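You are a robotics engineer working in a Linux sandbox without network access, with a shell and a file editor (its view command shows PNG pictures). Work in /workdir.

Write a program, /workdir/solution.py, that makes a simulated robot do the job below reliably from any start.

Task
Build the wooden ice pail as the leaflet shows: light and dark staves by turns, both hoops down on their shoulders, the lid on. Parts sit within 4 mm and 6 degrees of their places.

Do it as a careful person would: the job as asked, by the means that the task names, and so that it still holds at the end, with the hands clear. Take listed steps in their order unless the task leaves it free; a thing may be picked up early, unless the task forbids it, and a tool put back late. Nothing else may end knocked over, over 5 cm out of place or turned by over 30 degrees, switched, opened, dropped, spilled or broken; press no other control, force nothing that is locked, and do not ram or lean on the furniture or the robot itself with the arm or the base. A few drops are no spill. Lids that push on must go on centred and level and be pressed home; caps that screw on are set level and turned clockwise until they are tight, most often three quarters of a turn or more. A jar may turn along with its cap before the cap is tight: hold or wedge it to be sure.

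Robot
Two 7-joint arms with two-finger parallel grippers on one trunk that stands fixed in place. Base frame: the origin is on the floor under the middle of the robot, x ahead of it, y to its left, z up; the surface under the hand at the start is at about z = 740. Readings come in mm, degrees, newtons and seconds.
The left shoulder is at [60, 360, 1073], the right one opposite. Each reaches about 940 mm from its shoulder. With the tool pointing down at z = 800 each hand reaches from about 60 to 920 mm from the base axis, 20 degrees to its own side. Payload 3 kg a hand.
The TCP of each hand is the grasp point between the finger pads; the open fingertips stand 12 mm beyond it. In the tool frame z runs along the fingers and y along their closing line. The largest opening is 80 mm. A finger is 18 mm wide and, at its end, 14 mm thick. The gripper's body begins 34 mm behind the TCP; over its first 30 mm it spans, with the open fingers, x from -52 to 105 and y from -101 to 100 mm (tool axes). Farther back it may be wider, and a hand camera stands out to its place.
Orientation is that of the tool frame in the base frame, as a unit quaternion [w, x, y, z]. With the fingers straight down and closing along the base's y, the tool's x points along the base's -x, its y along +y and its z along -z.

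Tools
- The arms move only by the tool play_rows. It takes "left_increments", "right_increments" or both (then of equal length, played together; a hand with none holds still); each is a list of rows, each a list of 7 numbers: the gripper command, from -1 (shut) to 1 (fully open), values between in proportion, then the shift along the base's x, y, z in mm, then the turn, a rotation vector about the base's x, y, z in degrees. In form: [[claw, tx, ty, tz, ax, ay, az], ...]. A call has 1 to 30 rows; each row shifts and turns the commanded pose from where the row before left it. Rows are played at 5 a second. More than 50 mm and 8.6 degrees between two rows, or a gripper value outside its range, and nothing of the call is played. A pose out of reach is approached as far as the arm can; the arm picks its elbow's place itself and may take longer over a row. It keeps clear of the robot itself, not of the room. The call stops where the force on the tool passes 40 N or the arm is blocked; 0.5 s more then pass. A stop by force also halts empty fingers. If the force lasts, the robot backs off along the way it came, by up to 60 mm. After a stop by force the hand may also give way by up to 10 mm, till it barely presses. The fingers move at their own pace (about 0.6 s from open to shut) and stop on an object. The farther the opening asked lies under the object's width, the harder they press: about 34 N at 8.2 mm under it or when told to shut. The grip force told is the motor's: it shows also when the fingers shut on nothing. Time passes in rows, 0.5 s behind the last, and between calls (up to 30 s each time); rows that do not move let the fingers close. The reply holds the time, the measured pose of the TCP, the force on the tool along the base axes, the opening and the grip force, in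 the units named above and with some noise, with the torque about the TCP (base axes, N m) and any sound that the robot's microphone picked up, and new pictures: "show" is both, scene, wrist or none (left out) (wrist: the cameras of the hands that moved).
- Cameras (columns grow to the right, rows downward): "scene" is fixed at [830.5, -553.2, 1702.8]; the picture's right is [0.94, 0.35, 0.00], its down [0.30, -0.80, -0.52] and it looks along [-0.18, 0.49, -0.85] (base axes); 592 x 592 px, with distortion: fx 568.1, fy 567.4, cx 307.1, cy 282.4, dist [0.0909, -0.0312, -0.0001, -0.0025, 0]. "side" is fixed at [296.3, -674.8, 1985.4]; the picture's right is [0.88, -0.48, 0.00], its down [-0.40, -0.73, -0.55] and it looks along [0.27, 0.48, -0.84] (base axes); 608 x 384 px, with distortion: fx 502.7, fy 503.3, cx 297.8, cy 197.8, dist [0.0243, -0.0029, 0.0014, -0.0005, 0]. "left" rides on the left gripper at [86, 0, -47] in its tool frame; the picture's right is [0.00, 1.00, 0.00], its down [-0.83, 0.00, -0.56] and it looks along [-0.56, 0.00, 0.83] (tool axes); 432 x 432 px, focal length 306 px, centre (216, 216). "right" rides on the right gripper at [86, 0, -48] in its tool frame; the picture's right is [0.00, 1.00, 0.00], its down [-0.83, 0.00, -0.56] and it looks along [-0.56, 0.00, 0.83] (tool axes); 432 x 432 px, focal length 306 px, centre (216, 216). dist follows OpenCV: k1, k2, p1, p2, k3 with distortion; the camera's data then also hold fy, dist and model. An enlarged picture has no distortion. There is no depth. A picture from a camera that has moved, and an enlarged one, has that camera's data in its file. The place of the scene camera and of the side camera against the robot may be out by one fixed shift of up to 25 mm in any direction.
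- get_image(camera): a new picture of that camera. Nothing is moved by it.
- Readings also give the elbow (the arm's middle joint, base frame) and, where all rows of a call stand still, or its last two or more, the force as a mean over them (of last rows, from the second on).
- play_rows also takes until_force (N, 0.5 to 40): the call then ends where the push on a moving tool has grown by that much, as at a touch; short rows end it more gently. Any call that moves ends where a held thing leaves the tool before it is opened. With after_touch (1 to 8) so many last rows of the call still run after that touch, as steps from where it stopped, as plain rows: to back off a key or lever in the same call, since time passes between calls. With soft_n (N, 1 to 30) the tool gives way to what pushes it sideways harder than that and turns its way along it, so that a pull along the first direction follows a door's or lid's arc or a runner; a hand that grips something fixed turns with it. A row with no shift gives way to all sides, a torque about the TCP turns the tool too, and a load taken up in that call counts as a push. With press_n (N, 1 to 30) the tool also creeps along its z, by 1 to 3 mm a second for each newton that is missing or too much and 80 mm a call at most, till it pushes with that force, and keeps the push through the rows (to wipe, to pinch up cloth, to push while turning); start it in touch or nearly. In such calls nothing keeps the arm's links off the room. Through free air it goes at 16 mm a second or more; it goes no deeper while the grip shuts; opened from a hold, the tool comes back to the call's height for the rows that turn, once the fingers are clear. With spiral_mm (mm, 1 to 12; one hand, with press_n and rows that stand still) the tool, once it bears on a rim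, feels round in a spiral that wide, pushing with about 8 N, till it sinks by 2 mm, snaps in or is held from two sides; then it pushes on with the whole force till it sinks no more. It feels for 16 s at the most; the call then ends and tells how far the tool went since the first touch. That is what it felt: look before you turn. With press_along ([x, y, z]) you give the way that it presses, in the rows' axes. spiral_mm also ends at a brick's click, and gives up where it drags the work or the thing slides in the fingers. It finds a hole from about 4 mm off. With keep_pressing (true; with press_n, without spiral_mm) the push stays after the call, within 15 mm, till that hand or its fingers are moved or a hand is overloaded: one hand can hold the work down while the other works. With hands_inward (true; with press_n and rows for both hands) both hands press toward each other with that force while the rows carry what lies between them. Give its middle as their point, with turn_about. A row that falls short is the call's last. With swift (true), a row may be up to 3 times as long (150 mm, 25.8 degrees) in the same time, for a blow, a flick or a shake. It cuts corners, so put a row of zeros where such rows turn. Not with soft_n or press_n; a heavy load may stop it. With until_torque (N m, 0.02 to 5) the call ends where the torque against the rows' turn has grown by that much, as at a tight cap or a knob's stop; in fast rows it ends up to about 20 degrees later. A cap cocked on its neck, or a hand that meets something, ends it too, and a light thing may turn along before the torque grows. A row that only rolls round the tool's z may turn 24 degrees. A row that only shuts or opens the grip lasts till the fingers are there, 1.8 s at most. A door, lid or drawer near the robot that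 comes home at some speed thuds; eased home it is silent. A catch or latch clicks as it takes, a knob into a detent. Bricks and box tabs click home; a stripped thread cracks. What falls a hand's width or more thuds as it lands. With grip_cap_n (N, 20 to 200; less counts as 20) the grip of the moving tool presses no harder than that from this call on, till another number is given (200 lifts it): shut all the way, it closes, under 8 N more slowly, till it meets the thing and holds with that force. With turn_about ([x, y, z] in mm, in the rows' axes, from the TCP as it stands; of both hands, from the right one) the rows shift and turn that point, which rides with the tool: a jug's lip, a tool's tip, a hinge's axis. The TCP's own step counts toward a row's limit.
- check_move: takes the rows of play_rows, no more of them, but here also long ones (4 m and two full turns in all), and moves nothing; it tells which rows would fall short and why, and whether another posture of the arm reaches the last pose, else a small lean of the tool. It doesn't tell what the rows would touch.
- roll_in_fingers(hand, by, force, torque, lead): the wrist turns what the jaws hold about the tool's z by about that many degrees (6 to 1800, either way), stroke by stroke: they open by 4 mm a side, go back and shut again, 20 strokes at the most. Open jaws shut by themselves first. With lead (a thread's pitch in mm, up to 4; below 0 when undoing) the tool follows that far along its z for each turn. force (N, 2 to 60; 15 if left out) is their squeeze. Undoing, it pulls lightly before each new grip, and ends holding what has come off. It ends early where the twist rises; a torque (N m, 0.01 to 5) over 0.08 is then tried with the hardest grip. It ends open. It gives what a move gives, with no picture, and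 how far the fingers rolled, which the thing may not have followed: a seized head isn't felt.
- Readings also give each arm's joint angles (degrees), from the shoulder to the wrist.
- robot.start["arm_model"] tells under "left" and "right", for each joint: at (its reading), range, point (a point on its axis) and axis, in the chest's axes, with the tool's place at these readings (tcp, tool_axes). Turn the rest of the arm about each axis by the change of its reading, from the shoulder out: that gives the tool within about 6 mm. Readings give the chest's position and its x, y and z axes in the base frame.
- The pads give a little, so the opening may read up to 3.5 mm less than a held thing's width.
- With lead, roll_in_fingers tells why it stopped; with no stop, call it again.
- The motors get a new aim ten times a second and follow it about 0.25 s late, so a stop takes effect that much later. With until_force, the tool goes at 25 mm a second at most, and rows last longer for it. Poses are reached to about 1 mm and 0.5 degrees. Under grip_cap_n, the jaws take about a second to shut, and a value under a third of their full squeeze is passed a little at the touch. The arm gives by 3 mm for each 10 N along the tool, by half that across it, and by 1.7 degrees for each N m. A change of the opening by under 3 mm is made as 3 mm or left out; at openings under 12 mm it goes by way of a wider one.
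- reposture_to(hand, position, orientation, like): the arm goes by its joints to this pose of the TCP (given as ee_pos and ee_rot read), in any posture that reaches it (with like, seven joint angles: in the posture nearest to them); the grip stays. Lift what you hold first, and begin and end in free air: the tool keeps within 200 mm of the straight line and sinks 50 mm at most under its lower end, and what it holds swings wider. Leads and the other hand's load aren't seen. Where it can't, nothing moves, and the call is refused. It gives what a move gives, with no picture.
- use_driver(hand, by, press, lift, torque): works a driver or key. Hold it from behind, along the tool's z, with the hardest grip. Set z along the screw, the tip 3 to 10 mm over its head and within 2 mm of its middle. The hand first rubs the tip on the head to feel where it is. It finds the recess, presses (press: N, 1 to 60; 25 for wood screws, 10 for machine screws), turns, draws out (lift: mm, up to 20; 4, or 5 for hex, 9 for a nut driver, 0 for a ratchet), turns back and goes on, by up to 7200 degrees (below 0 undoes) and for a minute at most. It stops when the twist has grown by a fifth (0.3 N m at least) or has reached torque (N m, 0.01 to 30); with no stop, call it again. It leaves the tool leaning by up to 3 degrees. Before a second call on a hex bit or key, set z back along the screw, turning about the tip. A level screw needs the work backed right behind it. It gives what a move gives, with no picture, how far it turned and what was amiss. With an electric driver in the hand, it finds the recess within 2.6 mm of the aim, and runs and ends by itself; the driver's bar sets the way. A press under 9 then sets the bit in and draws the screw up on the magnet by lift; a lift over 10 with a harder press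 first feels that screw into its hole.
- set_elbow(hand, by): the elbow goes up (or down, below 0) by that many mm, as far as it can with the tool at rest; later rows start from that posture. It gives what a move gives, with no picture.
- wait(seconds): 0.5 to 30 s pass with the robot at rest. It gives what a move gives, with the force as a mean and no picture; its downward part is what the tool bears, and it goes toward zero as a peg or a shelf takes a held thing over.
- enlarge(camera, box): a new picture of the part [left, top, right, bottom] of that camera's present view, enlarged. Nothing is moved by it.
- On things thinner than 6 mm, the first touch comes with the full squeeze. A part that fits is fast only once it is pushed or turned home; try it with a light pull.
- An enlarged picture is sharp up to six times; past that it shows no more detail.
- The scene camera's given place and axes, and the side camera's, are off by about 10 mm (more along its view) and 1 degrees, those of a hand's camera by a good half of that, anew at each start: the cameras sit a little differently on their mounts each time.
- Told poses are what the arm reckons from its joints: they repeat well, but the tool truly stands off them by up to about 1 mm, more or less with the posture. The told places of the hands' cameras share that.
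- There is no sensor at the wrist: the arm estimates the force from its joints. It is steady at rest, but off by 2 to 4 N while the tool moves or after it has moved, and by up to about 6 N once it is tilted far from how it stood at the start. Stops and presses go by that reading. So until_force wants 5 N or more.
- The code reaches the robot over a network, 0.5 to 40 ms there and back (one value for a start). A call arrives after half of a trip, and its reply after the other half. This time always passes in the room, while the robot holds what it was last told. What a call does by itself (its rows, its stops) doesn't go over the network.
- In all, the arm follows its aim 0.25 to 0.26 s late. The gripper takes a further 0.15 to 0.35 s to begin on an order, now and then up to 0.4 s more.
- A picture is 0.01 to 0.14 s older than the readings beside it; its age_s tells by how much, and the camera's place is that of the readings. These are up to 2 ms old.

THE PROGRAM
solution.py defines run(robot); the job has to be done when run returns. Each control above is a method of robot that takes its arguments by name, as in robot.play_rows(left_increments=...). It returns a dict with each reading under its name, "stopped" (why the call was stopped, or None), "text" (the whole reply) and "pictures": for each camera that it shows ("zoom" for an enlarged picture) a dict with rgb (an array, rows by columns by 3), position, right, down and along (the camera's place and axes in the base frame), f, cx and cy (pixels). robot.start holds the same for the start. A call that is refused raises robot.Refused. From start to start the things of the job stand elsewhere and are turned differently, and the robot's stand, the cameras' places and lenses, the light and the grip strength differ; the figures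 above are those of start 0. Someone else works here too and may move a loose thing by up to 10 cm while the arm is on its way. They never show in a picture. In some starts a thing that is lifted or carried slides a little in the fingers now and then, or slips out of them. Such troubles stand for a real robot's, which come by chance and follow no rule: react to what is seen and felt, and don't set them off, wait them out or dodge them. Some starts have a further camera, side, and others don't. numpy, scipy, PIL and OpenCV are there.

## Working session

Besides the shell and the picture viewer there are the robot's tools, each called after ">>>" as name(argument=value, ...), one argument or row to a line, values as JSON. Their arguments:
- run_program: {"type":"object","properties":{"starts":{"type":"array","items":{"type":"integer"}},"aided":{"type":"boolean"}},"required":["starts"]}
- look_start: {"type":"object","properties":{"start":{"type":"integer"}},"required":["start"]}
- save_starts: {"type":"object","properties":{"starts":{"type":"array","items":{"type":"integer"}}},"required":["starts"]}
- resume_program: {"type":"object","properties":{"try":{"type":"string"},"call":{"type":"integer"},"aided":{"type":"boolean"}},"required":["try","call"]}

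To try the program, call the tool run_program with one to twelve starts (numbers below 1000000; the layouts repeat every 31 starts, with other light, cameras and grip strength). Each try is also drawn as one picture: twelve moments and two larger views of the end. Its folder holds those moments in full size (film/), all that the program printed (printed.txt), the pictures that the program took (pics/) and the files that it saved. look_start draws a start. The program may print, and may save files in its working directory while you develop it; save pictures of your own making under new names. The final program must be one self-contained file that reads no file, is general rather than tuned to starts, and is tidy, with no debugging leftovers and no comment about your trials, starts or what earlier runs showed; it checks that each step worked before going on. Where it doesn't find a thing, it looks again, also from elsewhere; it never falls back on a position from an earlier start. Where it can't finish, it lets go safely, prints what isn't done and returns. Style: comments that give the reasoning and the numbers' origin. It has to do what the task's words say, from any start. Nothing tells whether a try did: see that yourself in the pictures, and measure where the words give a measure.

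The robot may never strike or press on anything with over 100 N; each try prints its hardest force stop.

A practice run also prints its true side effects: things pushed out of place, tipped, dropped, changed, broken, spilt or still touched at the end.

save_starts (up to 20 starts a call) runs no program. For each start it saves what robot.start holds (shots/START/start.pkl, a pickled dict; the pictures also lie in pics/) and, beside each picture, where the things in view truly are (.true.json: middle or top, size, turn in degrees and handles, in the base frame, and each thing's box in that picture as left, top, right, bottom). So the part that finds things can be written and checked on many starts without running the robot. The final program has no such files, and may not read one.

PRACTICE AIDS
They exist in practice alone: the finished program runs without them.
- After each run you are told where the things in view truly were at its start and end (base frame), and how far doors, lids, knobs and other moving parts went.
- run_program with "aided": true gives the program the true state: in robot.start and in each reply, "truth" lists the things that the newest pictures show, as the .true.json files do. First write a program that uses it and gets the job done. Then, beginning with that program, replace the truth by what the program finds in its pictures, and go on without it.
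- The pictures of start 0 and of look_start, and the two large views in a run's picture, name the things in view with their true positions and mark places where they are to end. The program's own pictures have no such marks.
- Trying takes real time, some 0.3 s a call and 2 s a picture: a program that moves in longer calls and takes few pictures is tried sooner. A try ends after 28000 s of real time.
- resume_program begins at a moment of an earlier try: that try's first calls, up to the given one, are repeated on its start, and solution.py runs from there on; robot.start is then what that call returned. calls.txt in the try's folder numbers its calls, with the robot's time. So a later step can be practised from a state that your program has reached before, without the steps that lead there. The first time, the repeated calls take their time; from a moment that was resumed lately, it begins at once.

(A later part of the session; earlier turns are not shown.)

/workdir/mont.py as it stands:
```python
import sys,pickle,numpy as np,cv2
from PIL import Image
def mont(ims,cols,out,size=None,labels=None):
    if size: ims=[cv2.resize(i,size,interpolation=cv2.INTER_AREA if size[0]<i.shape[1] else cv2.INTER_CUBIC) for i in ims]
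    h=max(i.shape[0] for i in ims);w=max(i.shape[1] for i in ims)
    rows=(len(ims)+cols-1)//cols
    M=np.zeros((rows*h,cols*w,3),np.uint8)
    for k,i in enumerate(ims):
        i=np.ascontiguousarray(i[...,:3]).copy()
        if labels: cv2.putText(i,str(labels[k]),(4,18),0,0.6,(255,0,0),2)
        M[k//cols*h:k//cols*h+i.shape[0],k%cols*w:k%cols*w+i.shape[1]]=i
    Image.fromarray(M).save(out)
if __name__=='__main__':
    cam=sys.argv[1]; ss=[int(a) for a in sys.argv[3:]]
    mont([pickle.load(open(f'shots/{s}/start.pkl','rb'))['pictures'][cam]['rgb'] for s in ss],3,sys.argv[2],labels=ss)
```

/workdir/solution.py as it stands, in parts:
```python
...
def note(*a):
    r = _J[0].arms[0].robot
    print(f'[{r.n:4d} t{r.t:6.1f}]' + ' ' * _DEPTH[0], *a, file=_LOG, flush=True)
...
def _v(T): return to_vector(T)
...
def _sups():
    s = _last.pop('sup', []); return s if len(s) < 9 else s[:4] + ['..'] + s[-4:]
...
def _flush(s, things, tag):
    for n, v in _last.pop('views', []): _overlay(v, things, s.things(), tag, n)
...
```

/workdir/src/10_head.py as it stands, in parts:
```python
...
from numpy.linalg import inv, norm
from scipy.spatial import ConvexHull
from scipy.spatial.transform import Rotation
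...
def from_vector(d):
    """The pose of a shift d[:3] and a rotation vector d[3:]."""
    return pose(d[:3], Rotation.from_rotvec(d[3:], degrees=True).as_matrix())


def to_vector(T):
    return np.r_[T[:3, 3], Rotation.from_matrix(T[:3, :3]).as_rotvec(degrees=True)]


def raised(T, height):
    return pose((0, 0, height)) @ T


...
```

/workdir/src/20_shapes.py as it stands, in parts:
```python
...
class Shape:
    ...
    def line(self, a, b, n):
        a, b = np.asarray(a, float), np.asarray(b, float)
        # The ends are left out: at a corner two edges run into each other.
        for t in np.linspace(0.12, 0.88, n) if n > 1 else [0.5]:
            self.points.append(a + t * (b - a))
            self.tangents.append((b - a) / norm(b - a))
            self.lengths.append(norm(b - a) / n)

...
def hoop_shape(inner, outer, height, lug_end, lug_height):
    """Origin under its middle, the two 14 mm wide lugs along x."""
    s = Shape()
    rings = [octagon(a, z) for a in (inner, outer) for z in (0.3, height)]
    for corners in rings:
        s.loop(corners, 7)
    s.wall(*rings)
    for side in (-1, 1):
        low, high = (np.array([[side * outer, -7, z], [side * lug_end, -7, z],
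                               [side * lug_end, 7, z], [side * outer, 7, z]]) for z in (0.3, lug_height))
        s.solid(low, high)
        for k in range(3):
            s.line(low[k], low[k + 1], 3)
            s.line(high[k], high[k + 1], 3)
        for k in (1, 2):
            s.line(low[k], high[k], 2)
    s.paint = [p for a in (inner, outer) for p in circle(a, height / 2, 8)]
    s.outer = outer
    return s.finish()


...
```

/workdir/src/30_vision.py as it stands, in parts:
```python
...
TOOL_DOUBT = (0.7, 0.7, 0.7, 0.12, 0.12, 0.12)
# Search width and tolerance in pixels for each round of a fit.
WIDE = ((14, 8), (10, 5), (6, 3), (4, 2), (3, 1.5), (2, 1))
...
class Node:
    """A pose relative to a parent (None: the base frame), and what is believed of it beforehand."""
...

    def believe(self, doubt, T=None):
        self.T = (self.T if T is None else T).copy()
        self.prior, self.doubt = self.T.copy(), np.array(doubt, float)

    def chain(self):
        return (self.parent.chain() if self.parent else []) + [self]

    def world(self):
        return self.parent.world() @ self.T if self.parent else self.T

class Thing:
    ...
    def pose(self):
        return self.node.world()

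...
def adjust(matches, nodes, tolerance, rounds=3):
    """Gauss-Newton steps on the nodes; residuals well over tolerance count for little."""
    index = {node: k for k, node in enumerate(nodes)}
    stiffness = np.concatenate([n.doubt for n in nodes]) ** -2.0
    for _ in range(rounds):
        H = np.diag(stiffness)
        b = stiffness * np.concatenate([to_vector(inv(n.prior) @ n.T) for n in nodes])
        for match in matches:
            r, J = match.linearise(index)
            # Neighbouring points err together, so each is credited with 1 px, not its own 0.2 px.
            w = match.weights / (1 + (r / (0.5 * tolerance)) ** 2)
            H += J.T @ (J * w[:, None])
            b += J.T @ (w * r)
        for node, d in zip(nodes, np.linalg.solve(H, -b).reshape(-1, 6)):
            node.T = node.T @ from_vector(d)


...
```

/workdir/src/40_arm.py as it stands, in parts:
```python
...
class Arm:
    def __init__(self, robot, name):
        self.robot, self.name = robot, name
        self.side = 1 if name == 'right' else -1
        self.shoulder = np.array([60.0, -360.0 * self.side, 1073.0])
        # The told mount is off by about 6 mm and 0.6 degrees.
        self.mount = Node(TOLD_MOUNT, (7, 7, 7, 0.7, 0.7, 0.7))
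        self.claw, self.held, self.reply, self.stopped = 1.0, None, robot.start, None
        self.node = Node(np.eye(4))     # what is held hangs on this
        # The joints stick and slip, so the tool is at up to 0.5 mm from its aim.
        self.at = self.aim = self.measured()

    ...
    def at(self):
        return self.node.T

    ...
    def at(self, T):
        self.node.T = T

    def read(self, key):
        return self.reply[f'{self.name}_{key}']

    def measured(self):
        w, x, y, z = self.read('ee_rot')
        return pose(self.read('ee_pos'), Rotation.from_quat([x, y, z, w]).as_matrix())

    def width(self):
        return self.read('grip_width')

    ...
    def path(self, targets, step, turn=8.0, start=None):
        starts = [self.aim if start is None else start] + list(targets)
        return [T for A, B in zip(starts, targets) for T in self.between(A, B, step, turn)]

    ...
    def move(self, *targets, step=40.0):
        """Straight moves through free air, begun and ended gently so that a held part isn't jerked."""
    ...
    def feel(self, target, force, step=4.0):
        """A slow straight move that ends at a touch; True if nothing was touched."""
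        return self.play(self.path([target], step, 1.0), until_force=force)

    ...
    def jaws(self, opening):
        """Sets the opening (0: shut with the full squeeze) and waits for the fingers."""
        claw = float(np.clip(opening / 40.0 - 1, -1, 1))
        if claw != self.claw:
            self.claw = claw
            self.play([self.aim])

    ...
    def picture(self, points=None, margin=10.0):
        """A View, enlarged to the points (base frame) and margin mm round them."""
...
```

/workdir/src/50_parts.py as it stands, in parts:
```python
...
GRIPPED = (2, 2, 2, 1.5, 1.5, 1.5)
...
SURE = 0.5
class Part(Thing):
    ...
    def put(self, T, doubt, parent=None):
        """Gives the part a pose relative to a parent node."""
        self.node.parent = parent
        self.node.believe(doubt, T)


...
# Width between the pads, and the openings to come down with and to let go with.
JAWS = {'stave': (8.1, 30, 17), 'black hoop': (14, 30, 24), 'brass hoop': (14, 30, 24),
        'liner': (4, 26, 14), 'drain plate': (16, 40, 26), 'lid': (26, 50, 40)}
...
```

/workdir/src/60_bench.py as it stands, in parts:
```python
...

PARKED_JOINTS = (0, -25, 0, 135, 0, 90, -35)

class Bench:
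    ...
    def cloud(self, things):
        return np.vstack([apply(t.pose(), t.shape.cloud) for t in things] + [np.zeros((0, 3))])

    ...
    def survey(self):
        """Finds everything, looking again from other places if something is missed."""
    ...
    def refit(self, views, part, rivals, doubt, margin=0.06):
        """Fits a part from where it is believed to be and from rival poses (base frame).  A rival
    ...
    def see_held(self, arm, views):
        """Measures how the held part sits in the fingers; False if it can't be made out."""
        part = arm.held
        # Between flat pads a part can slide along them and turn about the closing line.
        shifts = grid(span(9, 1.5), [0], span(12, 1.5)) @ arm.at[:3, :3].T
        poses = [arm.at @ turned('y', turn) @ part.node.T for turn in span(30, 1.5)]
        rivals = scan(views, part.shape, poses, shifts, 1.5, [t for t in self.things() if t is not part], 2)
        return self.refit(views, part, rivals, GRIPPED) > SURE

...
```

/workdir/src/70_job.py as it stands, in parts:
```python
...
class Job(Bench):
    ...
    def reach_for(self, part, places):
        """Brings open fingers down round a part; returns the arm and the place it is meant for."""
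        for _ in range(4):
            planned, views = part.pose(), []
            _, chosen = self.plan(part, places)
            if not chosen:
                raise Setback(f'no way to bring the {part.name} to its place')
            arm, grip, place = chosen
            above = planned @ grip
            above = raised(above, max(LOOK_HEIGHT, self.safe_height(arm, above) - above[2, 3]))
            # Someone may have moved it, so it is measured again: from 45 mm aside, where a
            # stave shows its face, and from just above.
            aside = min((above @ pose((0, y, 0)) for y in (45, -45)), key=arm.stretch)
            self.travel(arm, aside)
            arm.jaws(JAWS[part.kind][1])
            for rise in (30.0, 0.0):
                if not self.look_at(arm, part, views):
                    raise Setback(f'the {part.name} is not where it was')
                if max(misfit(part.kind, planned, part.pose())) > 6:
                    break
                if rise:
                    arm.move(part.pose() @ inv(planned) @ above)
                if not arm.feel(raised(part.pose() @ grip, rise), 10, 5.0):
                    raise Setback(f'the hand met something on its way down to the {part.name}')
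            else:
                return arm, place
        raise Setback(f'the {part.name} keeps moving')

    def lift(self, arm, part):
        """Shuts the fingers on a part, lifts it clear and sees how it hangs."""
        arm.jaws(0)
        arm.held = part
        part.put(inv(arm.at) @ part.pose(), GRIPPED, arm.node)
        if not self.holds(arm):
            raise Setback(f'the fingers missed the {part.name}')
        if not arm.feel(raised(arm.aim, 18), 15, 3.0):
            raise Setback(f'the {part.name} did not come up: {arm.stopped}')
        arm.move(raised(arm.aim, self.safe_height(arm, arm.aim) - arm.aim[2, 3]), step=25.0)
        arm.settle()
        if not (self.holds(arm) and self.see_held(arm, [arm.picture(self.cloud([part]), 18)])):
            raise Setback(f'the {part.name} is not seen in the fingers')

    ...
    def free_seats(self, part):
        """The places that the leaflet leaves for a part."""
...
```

>>> run_program(
  starts=[0,1],
)

```text
start 0: the program ran to its end; ended at 574 s after 392 calls; force stops 0; side effects: none; picture: runs/015_start0/film.png
truly, at the start (base frame, mm): pail foot middle [770.0, -28.0, 764.0], turned -90.0 degrees; light stave middle [625.0, 77.0, 804.0], turned -90.0 degrees; dark stave middle [624.0, -133.0, 804.0], turned -90.0 degrees; light stave middle [625.0, 160.0, 804.0], turned -90.0 degrees; dark stave middle [624.0, -216.0, 804.0], turned -90.0 degrees; light stave middle [625.0, 243.0, 804.0], turned -90.0 degrees; dark stave middle [624.0, -299.0, 804.0], turned -90.0 degrees; light stave middle [625.0, 326.0, 804.0], turned -90.0 degrees; dark stave middle [624.0, -382.0, 804.0], turned -90.0 degrees; black hoop middle [794.0, 369.0, 757.0], turned 37.0 degrees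; brass hoop middle [754.0, -393.0, 755.0], turned 165.0 degrees; steel liner middle [779.0, 141.0, 801.0], turned 82.0 degrees; drain plate middle [718.0, -193.0, 793.0], turned -90.0 degrees; pail lid middle [836.0, -210.0, 770.0], turned -177.0 degrees; door lever middle [389.0, 622.0, 1021.0], turned to -0.0 degrees (shut 0.0, open 40.0); grey work board middle [740.0, -28.0, 750.0], turned -90.0 degrees
truly, at the end (base frame, mm): pail foot middle [724.0, -22.0, 764.0], turned -85.0 degrees; light stave middle [667.0, -27.0, 814.0], turned -85.0 degrees; dark stave middle [679.0, 15.0, 814.0], turned -129.0 degrees; light stave middle [718.0, 36.0, 814.0], turned -174.0 degrees; dark stave middle [687.0, -67.0, 814.0], turned -40.0 degrees; light stave middle [730.0, -80.0, 814.0], turned 5.0 degrees; dark stave middle [769.0, -60.0, 814.0], turned 50.0 degrees; light stave middle [783.0, -17.0, 814.0], turned 96.0 degrees; dark stave middle [761.0, 23.0, 814.0], turned 140.0 degrees; black hoop middle [725.0, -22.0, 811.0], turned 5.0 degrees; brass hoop middle [755.0, -394.0, 755.0], turned 166.0 degrees; steel liner middle [779.0, 141.0, 801.0], turned 82.0 degrees; drain plate middle [718.0, -193.0, 793.0], turned -90.0 degrees; pail lid middle [836.0, -210.0, 770.0], turned -177.0 degrees; grey work board middle [740.0, -28.0, 750.0], turned -90.0 degrees
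truly, parts that move: door lever turns from 0 (shut) to 40 (open) degrees: -0 at the start, -0 to -0 on the way, -0 at the end
Not finished: the right arm was stopped on its way: stopped in row 7 (right hand): the held thing left the tool; the commanded pose is now the measured one
calls 392 pics 88 robot time 574.3 real 535 cpu 58 elbows 437.0 -448.2

start 1: the program ran to its end; ended at 478 s after 317 calls; force stops 0; side effects: pail stave5 is still touched; picture: runs/015_start1/film.png
truly, at the start (base frame, mm): pail foot middle [770.0, 72.0, 764.0], turned -90.0 degrees; light stave middle [625.0, 177.0, 804.0], turned -90.0 degrees; dark stave middle [624.0, -33.0, 804.0], turned -90.0 degrees; light stave middle [625.0, 260.0, 804.0], turned -90.0 degrees; dark stave middle [624.0, -116.0, 804.0], turned -90.0 degrees; light stave middle [625.0, 343.0, 804.0], turned -90.0 degrees; dark stave middle [624.0, -199.0, 804.0], turned -90.0 degrees; light stave middle [625.0, 426.0, 804.0], turned -90.0 degrees; dark stave middle [624.0, -282.0, 804.0], turned -90.0 degrees; black hoop middle [796.0, 465.0, 757.0], turned -99.0 degrees; brass hoop middle [760.0, -290.0, 755.0], turned -175.0 degrees; steel liner middle [820.0, 232.0, 801.0], turned -90.0 degrees; drain plate middle [718.0, -93.0, 793.0], turned -90.0 degrees; pail lid middle [842.0, -86.0, 770.0], turned -90.0 degrees; grey work board middle [740.0, 72.0, 750.0], turned -90.0 degrees
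truly, at the end (base frame, mm): pail foot middle [709.0, 41.0, 764.0], turned -70.0 degrees; light stave middle [654.0, 22.0, 814.0], turned -70.0 degrees; dark stave middle [657.0, 66.0, 814.0], turned -115.0 degrees; light stave middle [689.0, 97.0, 814.0], turned -160.0 degrees; dark stave middle [684.0, -12.0, 814.0], turned -25.0 degrees; light stave middle [729.0, -14.0, 814.0], turned 20.0 degrees; dark stave middle [760.0, 19.0, 935.0], turned 69.0 degrees; light stave middle [764.0, 62.0, 814.0], turned 110.0 degrees; dark stave middle [624.0, -282.0, 804.0], turned -90.0 degrees; black hoop middle [796.0, 465.0, 757.0], turned -99.0 degrees; brass hoop middle [760.0, -290.0, 755.0], turned -175.0 degrees; steel liner middle [820.0, 232.0, 801.0], turned -90.0 degrees; drain plate middle [696.0, -147.0, 793.0], turned -94.0 degrees; pail lid middle [842.0, -86.0, 770.0], turned -90.0 degrees; grey work board middle [740.0, 72.0, 750.0], turned -90.0 degrees; ice pail leaflet middle [1047.0, 9.0, 873.0], turned -95.0 degrees
truly, parts that move: door lever turns from 0 (shut) to 40 (open) degrees: -0 at the start, -0 to -0 on the way, -0 at the end
Not finished: the dark stave does not go in
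calls 317 pics 73 robot time 477.6 real 464 cpu 49 elbows 409.1 -380.1
```

```bash
cd /workdir; tail -n +38 runs/015_start0/log.txt | cut -c1-230 | tail -75; echo ------; tail -36 runs/015_start1/log.txt | cut -c1-230
```

```text
[ 114 t 177.8]  lower True off [ 0.18 -0.31  0.73 -0.04  0.02 -0.2 ] F [-0.9, 1.2, 2.7] [-0.15, -0.06, 0.32]
[ 122 t 187.2]  inspect light stave True [-0.2   0.4   0.21 -0.12  0.15 -0.24] foot [724.35 -23.24 748.49   5.23] [0.78, 0.83, 0.79]
[ 122 t 187.2] === add light stave
[ 123 t 187.2]   plan light stave left cost 11.1 slot -90 yaw -89>5 tilt 15 stretch 484 674
[ 127 t 193.0]   look light stave True [ 630.94  241.03  749.19   -0.02    0.02 -179.88] [0.73, 0.73, 0.73]
[ 131 t 198.1]   look light stave True [ 631.06  240.77  748.75   -0.11    0.14 -179.9 ] [0.69, 0.6]
[ 137 t 206.7]  took light stave w 7.5 f 33.7 inhand [ 0.71 -0.15  0.32 -0.94 -1.05  0.11] [0.78, 0.79] F [-1.3, 0.7, 0.3]
[ 141 t 212.1]   meas True off [  4.62   0.63 121.64  -0.35   0.31  -0.59] inhand [ 0.48 -0.29  0.09 -1.11 -0.61  0.21] foot [723.55 -23.43 749.82   5.35] [0.7, 0.87, 0.81, 0.8] F [0.3, 1.6, 1.7]
[ 145 t 219.6]   meas False off [ 6.35 -0.81 26.43 -0.18 -0.12 -0.23] inhand [ 0.48 -0.29  0.09 -1.11 -0.61  0.21] foot [723.88 -23.38 749.29   5.46] [0.72] F [0.7, 0.6, 1.4]
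[ 151 t 227.8]  lower True off [ 0.09  0.37  0.69 -0.06 -0.11 -0.23] F [0.6, 1.4, 1.7] [-0.14, 0.06, 0.11]
[ 159 t 237.7]  inspect light stave True [ 0.12  0.3  -0.03 -0.03 -0.11 -0.21] foot [724.23 -23.43 748.45   5.34] [0.77, 0.84, 0.79]
[ 159 t 237.7] === add light stave
[ 161 t 237.7]   plan light stave left cost 29.4 slot 0 yaw 89>-85 tilt 15 stretch 486 699
[ 165 t 246.0]   look light stave True [630.46 324.73 749.1    0.06  -0.06 179.98] [0.8, 0.8]
[ 169 t 251.1]   look light stave True [ 630.56  324.99  748.63   -0.21   -0.09 -179.97] [0.77, 0.73]
[ 175 t 259.4]  took light stave w 8.0 f 33.8 inhand [-0.01  0.05 -0.11  0.    0.02 -0.01] [0.72, 0.64] F [-1.5, 0.9, -1.2]
[ 179 t 266.8]   meas True off [  5.89  -0.34 121.83  -0.36   0.14  -0.27] inhand [ 0.18 -0.08 -0.25  0.15 -0.15  0.16] foot [723.48 -24.25 749.01   5.63] [0.71, 0.86, 0.84, 0.82] F [-0.9, 1.7, 1.0]
[ 183 t 274.3]   meas False off [ 5.49 -0.38 26.16  0.04 -0.06  0.21] inhand [ 0.18 -0.08 -0.25  0.15 -0.15  0.16] foot [723.39 -24.51 748.73   5.51] [0.78] F [-1.1, 0.6, 0.9]
[ 189 t 282.5]  lower True off [ 0.41 -0.22  0.34 -0.15 -0.11  0.21] F [-1.2, 1.4, 1.3] [0.05, -0.1, 0.3]
[ 197 t 292.7]  inspect light stave True [-0.04 -0.59 -0.08 -0.15 -0.05  0.88] foot [724.65 -23.2  748.67   5.34] [0.77, 0.83, 0.85]
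[ 197 t 292.7] === add dark stave
[ 198 t 292.7]   plan dark stave right cost 0.8 slot 135 yaw 90>50 tilt -0 stretch 523 637
[ 202 t 299.8]   look dark stave True [ 631.53 -134.45  748.85   -0.06   -0.12  179.96] [0.87, 0.87]
[ 206 t 304.9]   look dark stave True [ 631.46 -134.56  748.77    0.01   -0.05  179.91] [0.85, 0.82]
[ 212 t 313.4]  took dark stave w 8.0 f 34.1 inhand [ 1.04 -0.16  0.1  -0.05 -0.52 -0.02] [0.88, 0.88, 0.88] F [-0.2, -0.3, -2.0]
[ 216 t 317.0]   meas True off [  5.82   0.24 121.63   0.86  -0.     0.05] inhand [ 0.37 -0.12  0.04 -0.04  0.33 -0.19] foot [724.2  -23.58 748.74   5.46] [0.79, 0.75, 0.76, 0.76] F [-1.7, -0.5, -1.3]
[ 220 t 324.7]   meas False off [ 6.35  0.9  26.51  0.14 -0.17  0.1 ] inhand [ 0.37 -0.12  0.04 -0.04  0.33 -0.19] foot [724.55 -23.13 748.44   5.44] [0.84] F [-0.6, -0.6, 0.9]
[ 225 t 332.6]   STOP  row 8 (right hand): the force on the tool changed by as much as  [-1.0, -1.1, 2.5] [681.2, 12.4, 859.5] w 8.0 []
[ 225 t 332.6]  lower True off [ 0.13  1.09 -0.01  0.24 -0.11  0.07] F [-1.0, -1.1, 2.5] [0.06, 0.01, 0.13]
[ 233 t 341.8]  inspect dark stave True [-0.15 -0.18 -0.01 -0.13  0.19 -0.38] foot [724.66 -23.36 748.73   5.4 ] [0.76, 0.85, 0.68]
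[ 233 t 341.8] === add dark stave
[ 234 t 341.8]   plan dark stave right cost 1.0 slot -135 yaw 90>140 tilt 0 stretch 497 606
[ 238 t 348.8]   look dark stave True [ 631.31 -217.19  748.85   -0.      0.06 -179.97] [0.81, 0.81]
[ 242 t 353.9]   look dark stave True [ 631.42 -217.02  748.39   -0.1    -0.06 -179.93] [0.8, 0.79]
[ 248 t 362.4]  took dark stave w 8.0 f 34.1 inhand [-0.3  -0.15 -0.49 -0.07 -0.17 -0.09] [0.82, 0.81] F [-1.6, 0.0, -0.3]
[ 252 t 366.7]   meas True off [  7.08  -0.17 122.65   0.08  -0.08   0.29] inhand [ 0.03 -0.08 -0.81 -0.09 -0.2  -0.17] foot [725.41 -22.83 748.57   5.38] [0.83, 0.74, 0.77, 0.77] F [-0.1, -0.1, 0.4]
[ 256 t 374.5]   meas False off [ 6.24  0.28 26.02  0.05 -0.05  0.41] inhand [ 0.03 -0.08 -0.81 -0.09 -0.2  -0.17] foot [725.19 -23.01 748.48   5.29] [0.86] F [-0.2, -0.7, 1.2]
[ 261 t 382.6]   STOP  row 8 (right hand): the force on the tool changed by as much as  [-0.9, -1.9, 0.7] [689.7, -65.5, 859.1] w 8.0 []
[ 261 t 382.6]  lower True off [-0.55 -0.02  0.43  0.03 -0.12 -0.1 ] F [-0.9, -1.9, 0.7] [0.31, -0.07, 0.09]
[ 269 t 392.1]  inspect dark stave True [-0.17 -0.44 -0.01  0.09 -0.14 -0.07] foot [724.4  -23.07 748.98   5.29] [0.77, 0.78, 0.78]
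[ 269 t 392.1] === add dark stave
[ 270 t 392.1]   plan dark stave right cost 13.1 slot -45 yaw -90>50 tilt 7 stretch 486 658
[ 274 t 401.5]   look dark stave True [ 631.34 -298.52  748.97    0.03    0.12 -179.96] [0.82, 0.82]
[ 278 t 406.6]   look dark stave True [ 631.29 -298.46  749.13    0.05    0.05 -179.9 ] [0.79, 0.73]
[ 284 t 414.7]  took dark stave w 8.0 f 34.2 inhand [-1.29 -0.17 -0.38 -0.02 -0.08 -0.08] [0.77, 0.77] F [-1.3, -0.3, -0.9]
[ 288 t 420.9]   meas True off [  6.07   0.29 122.01   0.19   0.18   0.34] inhand [-1.07 -0.07 -0.5  -0.19 -0.07 -0.52] foot [724.5  -23.07 749.21   5.37] [0.85, 0.78, 0.77, 0.49] F [-0.5, -0.3, 0.8]
[ 292 t 428.6]   meas False off [ 6.21  0.34 25.6   0.2   0.2   0.31] inhand [-1.07 -0.07 -0.5  -0.19 -0.07 -0.52] foot [724.74 -23.   749.39   5.41] [0.9] F [-0.8, -0.2, 1.9]
[ 298 t 437.5]  lower True off [ 0.16  0.05  0.06 -0.08 -0.16  0.27] F [-0.8, -0.7, 1.3] [0.23, -0.14, 0.01]
[ 306 t 447.9]  inspect dark stave True [ 0.17 -0.06 -0.33  0.07 -0.1  -0.29] foot [724.52 -23.09 748.9    5.32] [0.77, 0.78, 0.75]
[ 306 t 447.9] === add dark stave
[ 307 t 447.9]   plan dark stave right cost 11.5 slot 45 yaw 90>-40 tilt 30 stretch 495 679
[ 311 t 454.3]   look dark stave True [ 631.4  -382.9   748.25   -0.02   -0.07 -179.99] [0.8, 0.81, 0.8]
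[ 315 t 459.4]   look dark stave True [ 631.52 -382.59  747.88   -0.12   -0.14 -179.92] [0.77, 0.72]
[ 321 t 467.7]  took dark stave w 8.0 f 34.1 inhand [ 1.62 -0.17 -0.92  0.1  -0.41 -0.01] [0.75, 0.71, 0.53] F [-0.2, -0.3, -0.4]
[ 325 t 473.9]   meas True off [  6.12  -0.76 122.58   0.27  -0.07  -0.35] inhand [ 1.46 -0.31 -0.72  0.25 -0.29  0.2 ] foot [724.14 -21.96 748.84   5.56] [0.9, 0.77, 0.74, 0.61, 0.51] F [-1.1, -2.1, -0.2]
[ 329 t 481.8]   meas False off [ 6.85  0.97 27.2   0.24 -0.08  0.26] inhand [ 1.46 -0.31 -0.72  0.25 -0.29  0.2 ] foot [724.39 -22.3  748.53   5.46] [0.81] F [1.1, -0.3, 1.6]
[ 334 t 490.1]   STOP  row 8 (right hand): the force on the tool changed by as much as  [-0.6, -2.1, 2.5] [760.9, 20.4, 862.7] w 8.0 []
[ 334 t 490.1]  lower True off [-0.37  0.98  0.22  0.14  0.06 -0.28] F [-0.6, -2.1, 2.5] [0.39, -0.02, 0.24]
[ 342 t 501.1]  inspect dark stave True [-0.19 -0.48 -0.07 -0.46  0.   -0.18] foot [724.56 -23.07 748.9    5.48] [0.78, 0.74, 0.84]
[ 342 t 501.1] === add black hoop
[ 343 t 501.1]   plan black hoop left cost 18.5 slot 0 yaw 37>5 tilt 12 stretch 565 589
[ 347 t 508.6]   look black hoop True [794.2  367.99 748.93   0.02  -0.06  37.29] [0.69, 0.69]
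[ 351 t 515.9]   look black hoop True [793.88 367.95 749.44   0.15   0.07  37.17] [0.69, 0.65]
[ 357 t 524.0]  took black hoop w 15.8 f 34.1 inhand [ 0.19 -0.44  0.66 -0.07 -0.31 -0.22] [0.7, 0.49] F [-2.2, 1.7, -1.7]
[ 361 t 528.5]   meas True off [-0.8   0.24 66.58 -0.35  5.65  0.18] inhand [-0.04 -0.42 -0.13  0.26  5.37 -0.3 ] foot [724.35 -22.69 749.23   5.38] [0.76, 0.73, 0.34, 0.7, 0.38] F [-0.5, 1.5, -1.3]
[ 366 t 534.0]   meas True off [-0.6  -0.45 46.52 -0.02  0.52 -0.56] inhand [ 0.22 -0.3  -0.42  0.33  5.72  0.12] foot [724.73 -22.93 748.81   5.34] [0.82, 0.83, 0.67, 0.47] F [-0.9, 2.6, -0.1]
[ 371 t 542.8]   STOP  row 6 (left hand): the force on the tool changed by as much as w [0.6, 1.0, -0.8] [646.9, -29.7, 818.0] w 15.8 []
[ 371 t 542.8]  lower True off [ 0.07  0.21  0.79 -0.05 -0.02 -0.04] F [0.6, 1.0, -0.8] [-0.13, 0.32, 0.15]
[ 379 t 553.6]  inspect black hoop True [ 0.93  0.54 -0.19  0.11  0.01 -0.2 ] foot [723.99 -22.8  748.64   5.47] [0.8, 0.75, 0.72]
[ 379 t 553.6] === add brass hoop
[ 380 t 553.6]   plan brass hoop right cost 7.5 slot 180 yaw -15>5 tilt -0 stretch 544 589
[ 384 t 560.6]   look brass hoop True [ 753.04 -393.8   748.27    0.26   -0.04  165.32] [0.82, 0.83]
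[ 388 t 567.8]   look brass hoop True [ 753.09 -393.75  748.22    0.28    0.07  165.27] [0.77, 0.68]
[ 392 t 574.3]   STOP  row 7 (right hand): the held thing left the tool; the commanded  [-0.2, -0.5, -1.1] [680.7, -375.3, 875.3] w 0.0 [274.9, -440.0, 1304.9] [-31.3, 31.6, 31.8, 110.7, -23.6, 44.2, 28.5] []
[ 392 t 574.3]   SETBACK in lift the right arm was stopped on its way: stopped in row 7 (right hand): the held thing left the tool; the commanded pose is now the measured one []
------
[ 199 t 300.4]   look dark stave True [630.66 -33.26 749.64  -0.08  -0.02 179.97] [0.83, 0.83]
[ 203 t 305.5]   look dark stave True [630.6  -33.29 749.62  -0.03  -0.04 179.91] [0.82, 0.78]
[ 209 t 314.1]  took dark stave w 8.1 f 37.9 inhand [ 1.12  0.12 -1.27  0.13 -0.68  0.4 ] [0.81, 0.81, 0.81] F [-2.3, 0.4, -0.4]
[ 213 t 317.4]   meas True off [  5.84  -0.46 121.38   0.45   0.01   0.65] inhand [ 0.03  0.04 -0.55 -0.09 -0.1  -0.04] foot [709.09  41.37 749.26  19.96] [0.8, 0.81, 0.81, 0.81] F [-1.3, 0.6, -0.1]
[ 217 t 325.0]   meas False off [ 6.31  0.09 25.54 -0.06 -0.02  0.19] inhand [ 0.03  0.04 -0.55 -0.09 -0.1  -0.04] foot [709.33  41.47 749.43  19.92] [0.85] F [-1.4, 0.6, -0.6]
[ 222 t 332.8]   STOP  row 8 (right hand): the force on the tool changed by as much as  [-0.4, 0.0, 1.3] [659.4, 65.0, 860.1] w 8.1 []
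[ 222 t 332.8]  lower True off [-0.55 -0.08  0.2  -0.08 -0.15 -0.3 ] F [-0.4, 0.0, 1.3] [0.07, 0.17, 0.05]
[ 230 t 342.8]  inspect dark stave True [ 0.01 -0.66  0.07 -0.16 -0.03 -0.4 ] foot [709.55  41.43 749.73  20.03] [0.82, 0.84, 0.8]
[ 230 t 342.8] === add dark stave
[ 231 t 342.8]   plan dark stave right cost 1.3 slot -135 yaw 90>155 tilt 0 stretch 529 630
[ 235 t 349.7]   look dark stave True [ 630.72 -115.96  749.61   -0.11   -0.    179.95] [0.8, 0.8]
[ 239 t 354.8]   look dark stave True [ 630.69 -115.96  749.52   -0.03    0.05  179.89] [0.79, 0.77]
[ 245 t 363.2]  took dark stave w 8.1 f 37.5 inhand [ 0.81  0.07 -0.47 -0.05 -0.4   0.09] [0.75, 0.75, 0.73] F [0.5, 0.0, -0.7]
[ 249 t 367.7]   meas True off [  5.73  -0.2  122.55   0.32  -0.17  -0.05] inhand [ 0.23 -0.03 -0.06 -0.12 -0.05  0.13] foot [708.97  41.48 749.4   19.83] [0.81, 0.83, 0.82, 0.82] F [-0.8, -0.3, -0.4]
[ 253 t 375.4]   meas False off [ 6.39 -1.21 26.37 -0.21 -0.19 -0.06] inhand [ 0.23 -0.03 -0.06 -0.12 -0.05  0.13] foot [708.86  41.58 749.44  19.85] [0.84] F [-0.7, -0.9, 0.1]
[ 258 t 383.5]   STOP  row 9 (right hand): the force on the tool changed by as much as  [-0.9, -0.2, 0.9] [685.1, -8.4, 860.5] w 8.1 []
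[ 258 t 383.5]  lower True off [-0.48 -0.32  0.08 -0.2  -0.12 -0.05] F [-0.9, -0.2, 0.9] [0.13, -0.07, 0.15]
[ 266 t 393.0]  inspect dark stave True [ 0.12 -0.62  0.    0.13 -0.06  0.02] foot [709.38  41.52 749.91  19.82] [0.79, 0.8, 0.8]
[ 266 t 393.0] === add dark stave
[ 267 t 393.0]   plan dark stave right cost 20.3 slot -45 yaw -90>65 tilt 15 stretch 519 668
[ 271 t 401.3]   look dark stave True [ 630.65 -199.46  749.35   -0.03    0.1   179.96] [0.75, 0.75]
[ 275 t 406.4]   look dark stave True [ 630.68 -199.6   749.22    0.02    0.07  179.93] [0.76, 0.75]
[ 281 t 414.8]  took dark stave w 7.8 f 37.9 inhand [-0.6  -0.09  0.59 -0.76  0.02  0.06] [0.73, 0.72, 0.67] F [0.4, 0.4, -0.7]
[ 285 t 421.8]   meas True off [  6.03   1.03 123.54   0.52   0.02  -2.66] inhand [ 0.35 -1.09  0.1  -0.09 -0.5   2.83] foot [708.78  41.27 749.44  19.8 ] [0.85, 0.81, 0.7, 0.7, 0.71] F [-0.8, 0.2, -0.3]
[ 289 t 429.8]   meas False off [ 5.25 -0.39 26.51  0.17 -0.06 -0.44] inhand [ 0.35 -1.09  0.1  -0.09 -0.5   2.83] foot [708.83  41.44 749.45  20.36] [0.82] F [0.5, 0.1, 0.1]
[ 293 t 435.6]   STOP  row 3 (right hand): the force on the tool changed by as much as  [-0.1, 0.4, 2.0] [759.7, 18.4, 880.6] w 7.8 []
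[ 293 t 435.6]  lower False off [ 1.22  0.18 18.06  0.2  -0.19  0.01] F [-0.1, 0.4, 2.0] [-0.09, -0.04, 0.0]
[ 297 t 441.4]   meas True off [ -0.76   0.98 120.49   0.54  -0.1    0.26] inhand [ 0.68 -1.11 -0.07 -0.02 -0.87  2.91] foot [709.09  41.36 749.66  20.07] [0.83, 0.82, 0.66, 0.62] F [0.4, -0.1, -0.7]
[ 301 t 449.2]   meas False off [ 4.57 -0.21 25.14 -0.27  0.21 -0.23] inhand [ 0.68 -1.11 -0.07 -0.02 -0.87  2.91] foot [709.17  41.61 749.41  20.49] [0.83] F [-0.1, 0.1, -1.5]
[ 305 t 454.9]   STOP  row 3 (right hand): the force on the tool changed by as much as  [0.7, -0.1, 0.8] [759.9, 18.8, 880.6] w 7.8 []
[ 305 t 454.9]  lower False off [ 1.16 -0.51 18.16 -0.03 -0.23 -0.44] F [0.7, -0.1, 0.8] [0.03, 0.12, 0.11]
[ 309 t 460.6]   meas True off [ -0.89   0.49 120.84  -0.09   0.3    0.56] inhand [ 0.71 -1.16 -0.01  0.01 -0.93  2.94] foot [708.78  41.17 749.34  19.98] [0.84, 0.81, 0.66, 0.64] F [-0.8, 0.1, -0.8]
[ 313 t 468.4]   meas False off [ 4.56 -0.09 24.99 -0.08  0.29  0.28] inhand [ 0.71 -1.16 -0.01  0.01 -0.93  2.94] foot [708.89  41.33 749.44  20.25] [0.87] F [-0.4, -0.2, 0.7]
[ 316 t 472.9]   STOP  row 7 (right hand): the force on the tool changed by as much as  [0.4, 0.6, 1.9] [758.7, 19.0, 883.0] w 7.8 []
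[ 316 t 472.9]  lower False off [-0.83 -0.43 20.51 -0.13  0.32  0.26] F [0.4, 0.6, 1.9] [-0.05, 0.2, 0.12]
[ 317 t 477.6]  SETBACK in add the dark stave does not go in []
```

View /workdir/runs/015_start0/film.png

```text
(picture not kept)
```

```bash
cd /workdir; cat dev/resume_t.py; cat m.py; ls runs/015_start0 | tail -40 | tr '\n' ' '; ls runs/015_start1 | grep -E "o02[89]|o03" | tr '\n' ' '; python - <<'E'
import cv2,glob,numpy as np
fs=[glob.glob(f'/workdir/runs/015_start1/o{n:04d}_*')[0] for n in (281,284,285)]+[glob.glob(f'/workdir/runs/015_start0/o{n:04d}_*')[0] for n in (360,361,388)]
ims=[cv2.resize(cv2.imread(f),(520,520)) for f in fs]
cv2.imwrite('/workdir/v/a.png',np.vstack([np.hstack(ims[:3]),np.hstack(ims[3:])]))
E
```

```text
def _resume(s):
    st = pickle.load(open('STATEFILE', 'rb'))
    for a, T, c in zip(s.arms, st['mounts'], st['claws']): a.mount.T = T; a.claw = c
    ts = [Part(n, k, T) for n, k, T, seat in st['things']]
    s.board, s.foot, s.parts = ts[0], ts[1], ts[2:]
    for t, (n, k, T, seat) in zip(ts, st['things']):
        t.seat = seat
        if seat is not None: t.put(seat, SEATED, s.foot.node)
Job.survey = _resume
import sys,glob; sys.path.insert(0,'/workdir')
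from mont import *
run=sys.argv[1]; cols=int(sys.argv[2]); sz=int(sys.argv[3])
fs=[(glob.glob(f'/workdir/runs/{run}*/o{int(n):04d}_*.jpg') or glob.glob(f'/workdir/runs/{run}*/pics/{int(n):03d}_*.png'))[0] if n.isdigit() else glob.glob(f'/workdir/runs/{run}*/{n}*')[0] for n in sys.argv[4:]]
mont([np.array(Image.open(f).convert('RGB')) for f in fs],cols,'/workdir/v/a.png',size=(sz,sz),labels=sys.argv[4:])
o0278_look.jpg o0284_took.jpg o0287_meas.jpg o0288_meas.jpg o0292_meas.jpg o0305_insp.jpg o0306_insp.jpg o0311_look.jpg o0315_look.jpg o0321_took.jpg o0324_meas.jpg o0325_meas.jpg o0329_meas.jpg o0341_insp.jpg o0342_insp.jpg o0347_look.jpg o0351_look.jpg o0357_took.jpg o0360_meas.jpg o0361_meas.jpg o0365_meas.jpg o0366_meas.jpg o0378_insp.jpg o0379_insp.jpg o0384_look.jpg o0388_look.jpg pics pics.pkl printed.txt solution.py state0041.pkl state0086.pkl state0122.pkl state0159.pkl state0197.pkl state0233.pkl state0269.pkl state0306.pkl state0342.pkl state0379.pkl o0281_took.jpg o0284_meas.jpg o0285_meas.jpg o0289_meas.jpg o0296_meas.jpg o0297_meas.jpg o0301_meas.jpg o0308_meas.jpg o0309_meas.jpg o0313_meas.jpg 
```

View /workdir/v/a.png

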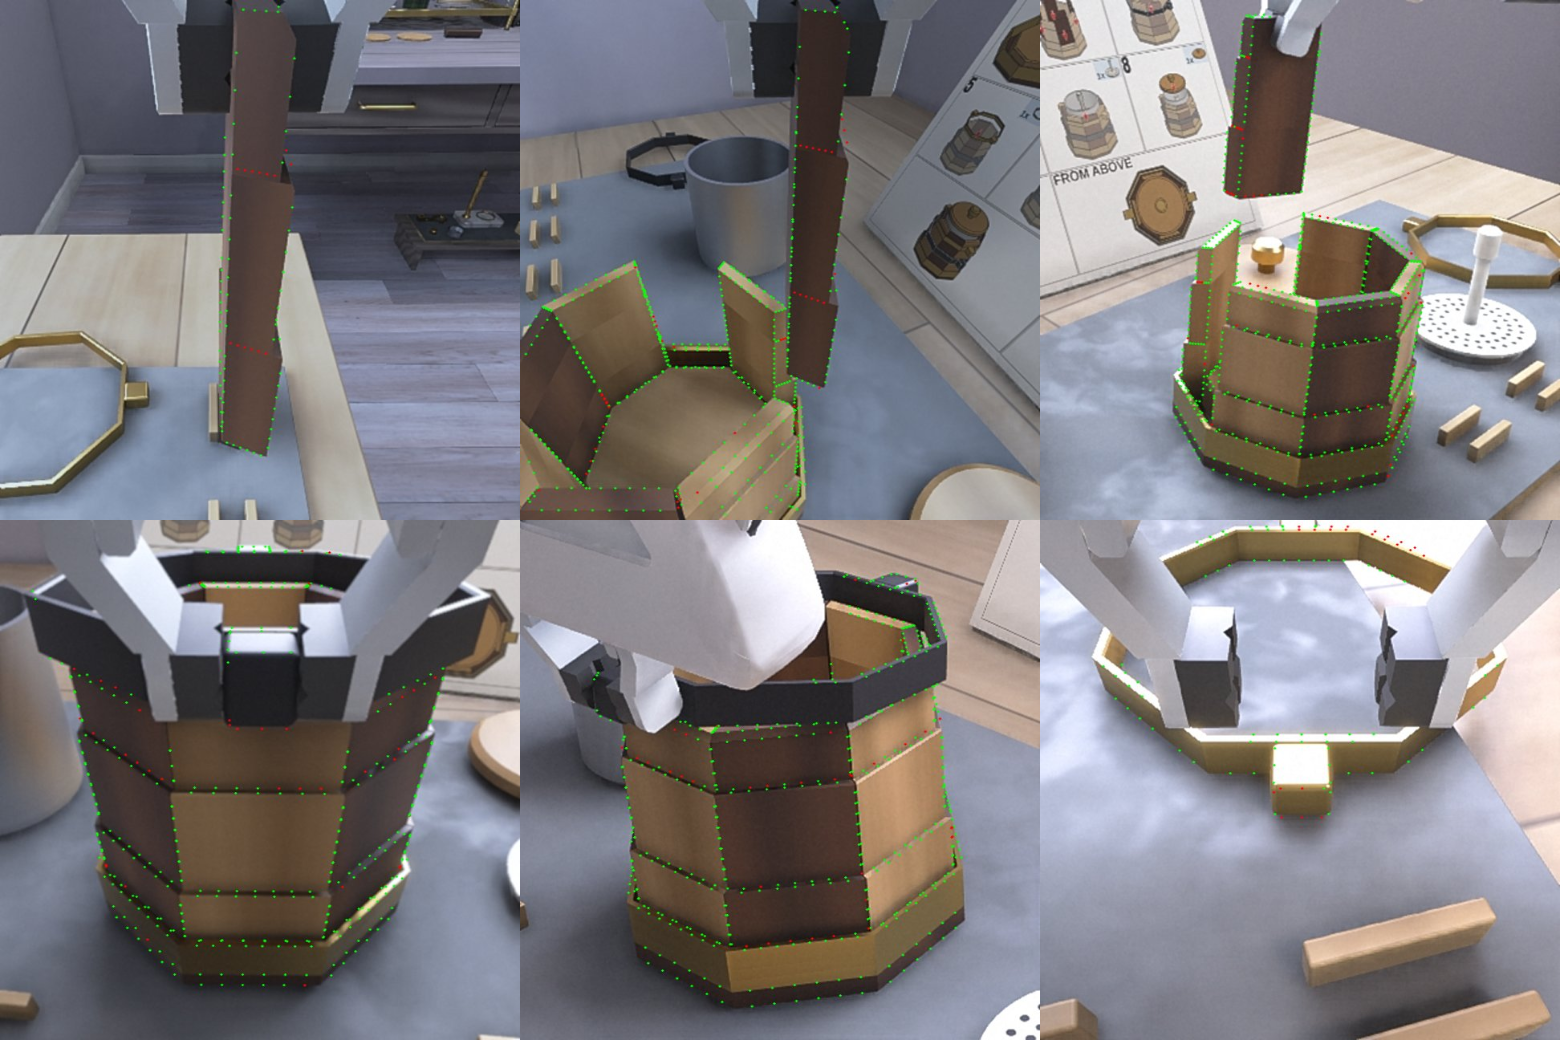

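```bash
cd /workdir; python - <<'E'
def sub(p,a,b,n=1):
    s=open(p).read(); assert s.count(a)>=1,(p,a); open(p,'w').write(s.replace(a,b))
sub('src/30_vision.py','''    def believe(self, doubt, T=None):
        self.T = (self.T if T is None else T).copy()
        self.prior, self.doubt = self.T.copy(), np.array(doubt, float)
''','''    def believe(self, doubt, T=None):
        """doubt: the likely errors, three shifts and three turns, in the node's own axes."""
        self.T = (self.T if T is None else T).copy()
        self.prior, scale = self.T.copy(), np.diag(1 / np.array(doubt, float))
        if doubt is PADS:       # these are in the parent's axes, about its origin
            R, p = self.T[:3, :3], self.T[:3, 3]
            scale = scale @ np.block([[R, np.radians(np.cross(p, R.T).T)], [np.zeros((3, 3)), R]])
        self.stiffness = scale.T @ scale
''')
sub('src/30_vision.py','''    stiffness = np.concatenate([n.doubt for n in nodes]) ** -2.0
    for _ in range(rounds):
        H = np.diag(stiffness)
        b = stiffness * np.concatenate([to_vector(inv(n.prior) @ n.T) for n in nodes])
''','''    for _ in range(rounds):
        H = block_diag(*[n.stiffness for n in nodes])
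        b = H @ np.concatenate([to_vector(inv(n.prior) @ n.T) for n in nodes])
''')
sub('src/30_vision.py','''# Search width and''','''# Between flat pads a part can only slide along them and turn about the closing line (tool axes).
PADS = (2, 0.25, 2, 0.7, 2, 0.25)
# Search width and''')
sub('src/10_head.py','from scipy.spatial import ConvexHull','from scipy.linalg import block_diag\nfrom scipy.spatial import ConvexHull')
sub('src/60_bench.py','''        # Between flat pads a part can slide along them and turn about the closing line.
        shifts =''','''        part.node.T = from_vector(to_vector(part.node.T @ arm.grip) * (1, 0, 1, 0, 1, 0)) @ inv(arm.grip)
        shifts =''')
sub('src/60_bench.py','return self.refit(views, part, rivals, GRIPPED) > SURE','return self.refit(views, part, rivals, PADS) > SURE')
sub('src/70_job.py','            arm, grip, place = chosen\n','            arm, grip, place = chosen\n            arm.grip = grip\n')
sub('src/70_job.py',"part.put(inv(arm.at) @ part.pose(), GRIPPED, arm.node)","part.put(inv(arm.at) @ part.pose(), PADS, arm.node)")
sub('src/40_arm.py',"        self.node = Node(np.eye(4))     # what is held hangs on this\n","        self.node = Node(np.eye(4))     # what is held hangs on this\n        self.grip = None                # the tool's intended pose in the held part's frame\n")
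sub('src/20_shapes.py',"[[side * outer, -7, z], [side * lug_end, -7, z],\n                               [side * lug_end, 7, z], [side * outer, 7, z]]","[[side * outer, -7, z], [side * lug_end, -7, z],\n                               [side * lug_end, 7, z], [side * outer, 7, z]]")
sub('src/50_parts.py',"'black hoop': (14, 30, 24), 'brass hoop': (14, 30, 24)","'black hoop': (16, 32, 26), 'brass hoop': (16, 32, 26)")
sub('src/60_bench.py',"PARKED_JOINTS = (0, -25, 0, 135, 0, 90, -35)","PARKED_JOINTS = (-22, -30, 21, 150, 43, 45, -70)")
E
cat > dev/exp_hoop.py <<'E'
def _exp(s):
    s.survey()
    part = [p for p in s.parts if p.name == 'brass hoop'][0]
    arm, place = s.reach_for(part, s.free_seats(part))
    def look(tag):
        arm.reply = arm.robot.wait(seconds=1.5); arm.at = arm.measured()
        F, M = arm.read('contact_force'), arm.read('wrist_torque')
        ok = s.see_held(arm, [arm.picture(s.cloud([part]), 18)])
        note(tag, ok, 'w', arm.width(), 'z', arm.at[2, 3], _v(part.node.T @ arm.grip), F, M, _sups()); _flush(s, [part], tag)
    arm.jaws(0); arm.held = part; part.put(inv(arm.at) @ part.pose(), PADS, arm.node)
    look('shut')
    for h in (5, 5, 8, 0, 0):
        arm.feel(raised(arm.aim, h + 0.01), 15, 3.0); look('up')
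    for h in (15, -15, 30, -30, 60, 0):
        arm.move(raised(arm.aim, h + 0.1), step=25.0); look('mv')
Job.build = _exp
E
./rs.sh 015_start0 379 dev/exp_hoop.py; python - <<'E'
import sys; sys.path.insert(0,'/workdir')
from solution import *
T=from_vector(np.array([10,20,30,40,50,60.])); n=Node(T,PADS)
for k in range(6):
    d=np.zeros(6); d[k]=0.01
    e=to_vector(inv(T)@from_vector(d)@T); print(round(0.01/np.sqrt(e@n.stiffness@e),3),end=' ')
E
```

```text
2.0 0.25 2.0 0.7 2.0 0.25 
```

>>> resume_program(
  try="015_start0",
  call=379,
)

```text
start 0: the program ran to its end; ended at 597 s after 35 calls; force stops 0; side effects: none; picture: runs/016_start0/film.png
truly, at the start (base frame, mm): pail foot middle [770.0, -28.0, 764.0], turned -90.0 degrees; light stave middle [625.0, 77.0, 804.0], turned -90.0 degrees; dark stave middle [624.0, -133.0, 804.0], turned -90.0 degrees; light stave middle [625.0, 160.0, 804.0], turned -90.0 degrees; dark stave middle [624.0, -216.0, 804.0], turned -90.0 degrees; light stave middle [625.0, 243.0, 804.0], turned -90.0 degrees; dark stave middle [624.0, -299.0, 804.0], turned -90.0 degrees; light stave middle [625.0, 326.0, 804.0], turned -90.0 degrees; dark stave middle [624.0, -382.0, 804.0], turned -90.0 degrees; black hoop middle [794.0, 369.0, 757.0], turned 37.0 degrees; brass hoop middle [754.0, -393.0, 755.0], turned 165.0 degrees; steel liner middle [779.0, 141.0, 801.0], turned 82.0 degrees; drain plate middle [718.0, -193.0, 793.0], turned -90.0 degrees; pail lid middle [836.0, -210.0, 770.0], turned -177.0 degrees; door lever middle [389.0, 622.0, 1021.0], turned to -0.0 degrees (shut 0.0, open 40.0); grey work board middle [740.0, -28.0, 750.0], turned -90.0 degrees
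truly, at the end (base frame, mm): pail foot middle [724.0, -22.0, 764.0], turned -85.0 degrees; light stave middle [666.0, -27.0, 814.0], turned -85.0 degrees; dark stave middle [679.0, 15.0, 814.0], turned -129.0 degrees; light stave middle [718.0, 36.0, 814.0], turned -174.0 degrees; dark stave middle [687.0, -67.0, 814.0], turned -40.0 degrees; light stave middle [730.0, -80.0, 814.0], turned 5.0 degrees; dark stave middle [769.0, -60.0, 814.0], turned 50.0 degrees; light stave middle [783.0, -17.0, 814.0], turned 96.0 degrees; dark stave middle [761.0, 23.0, 814.0], turned 140.0 degrees; black hoop middle [725.0, -22.0, 811.0], turned 5.0 degrees; brass hoop middle [753.0, -394.0, 755.0], turned 165.0 degrees; steel liner middle [779.0, 141.0, 801.0], turned 82.0 degrees; drain plate middle [718.0, -193.0, 793.0], turned -90.0 degrees; pail lid middle [836.0, -210.0, 770.0], turned -177.0 degrees; grey work board middle [740.0, -28.0, 750.0], turned -90.0 degrees
truly, parts that move: door lever turns from 0 (shut) to 40 (open) degrees: -0 at the start, -0 to -0 on the way, -0 at the end
Not finished: the right arm was stopped on its way: stopped in row 4 (right hand): the held thing left the tool; the commanded pose is now the measured one
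calls 35 pics 10 robot time 597.4 real 434 cpu 5 elbows 286.2 -447.0
```

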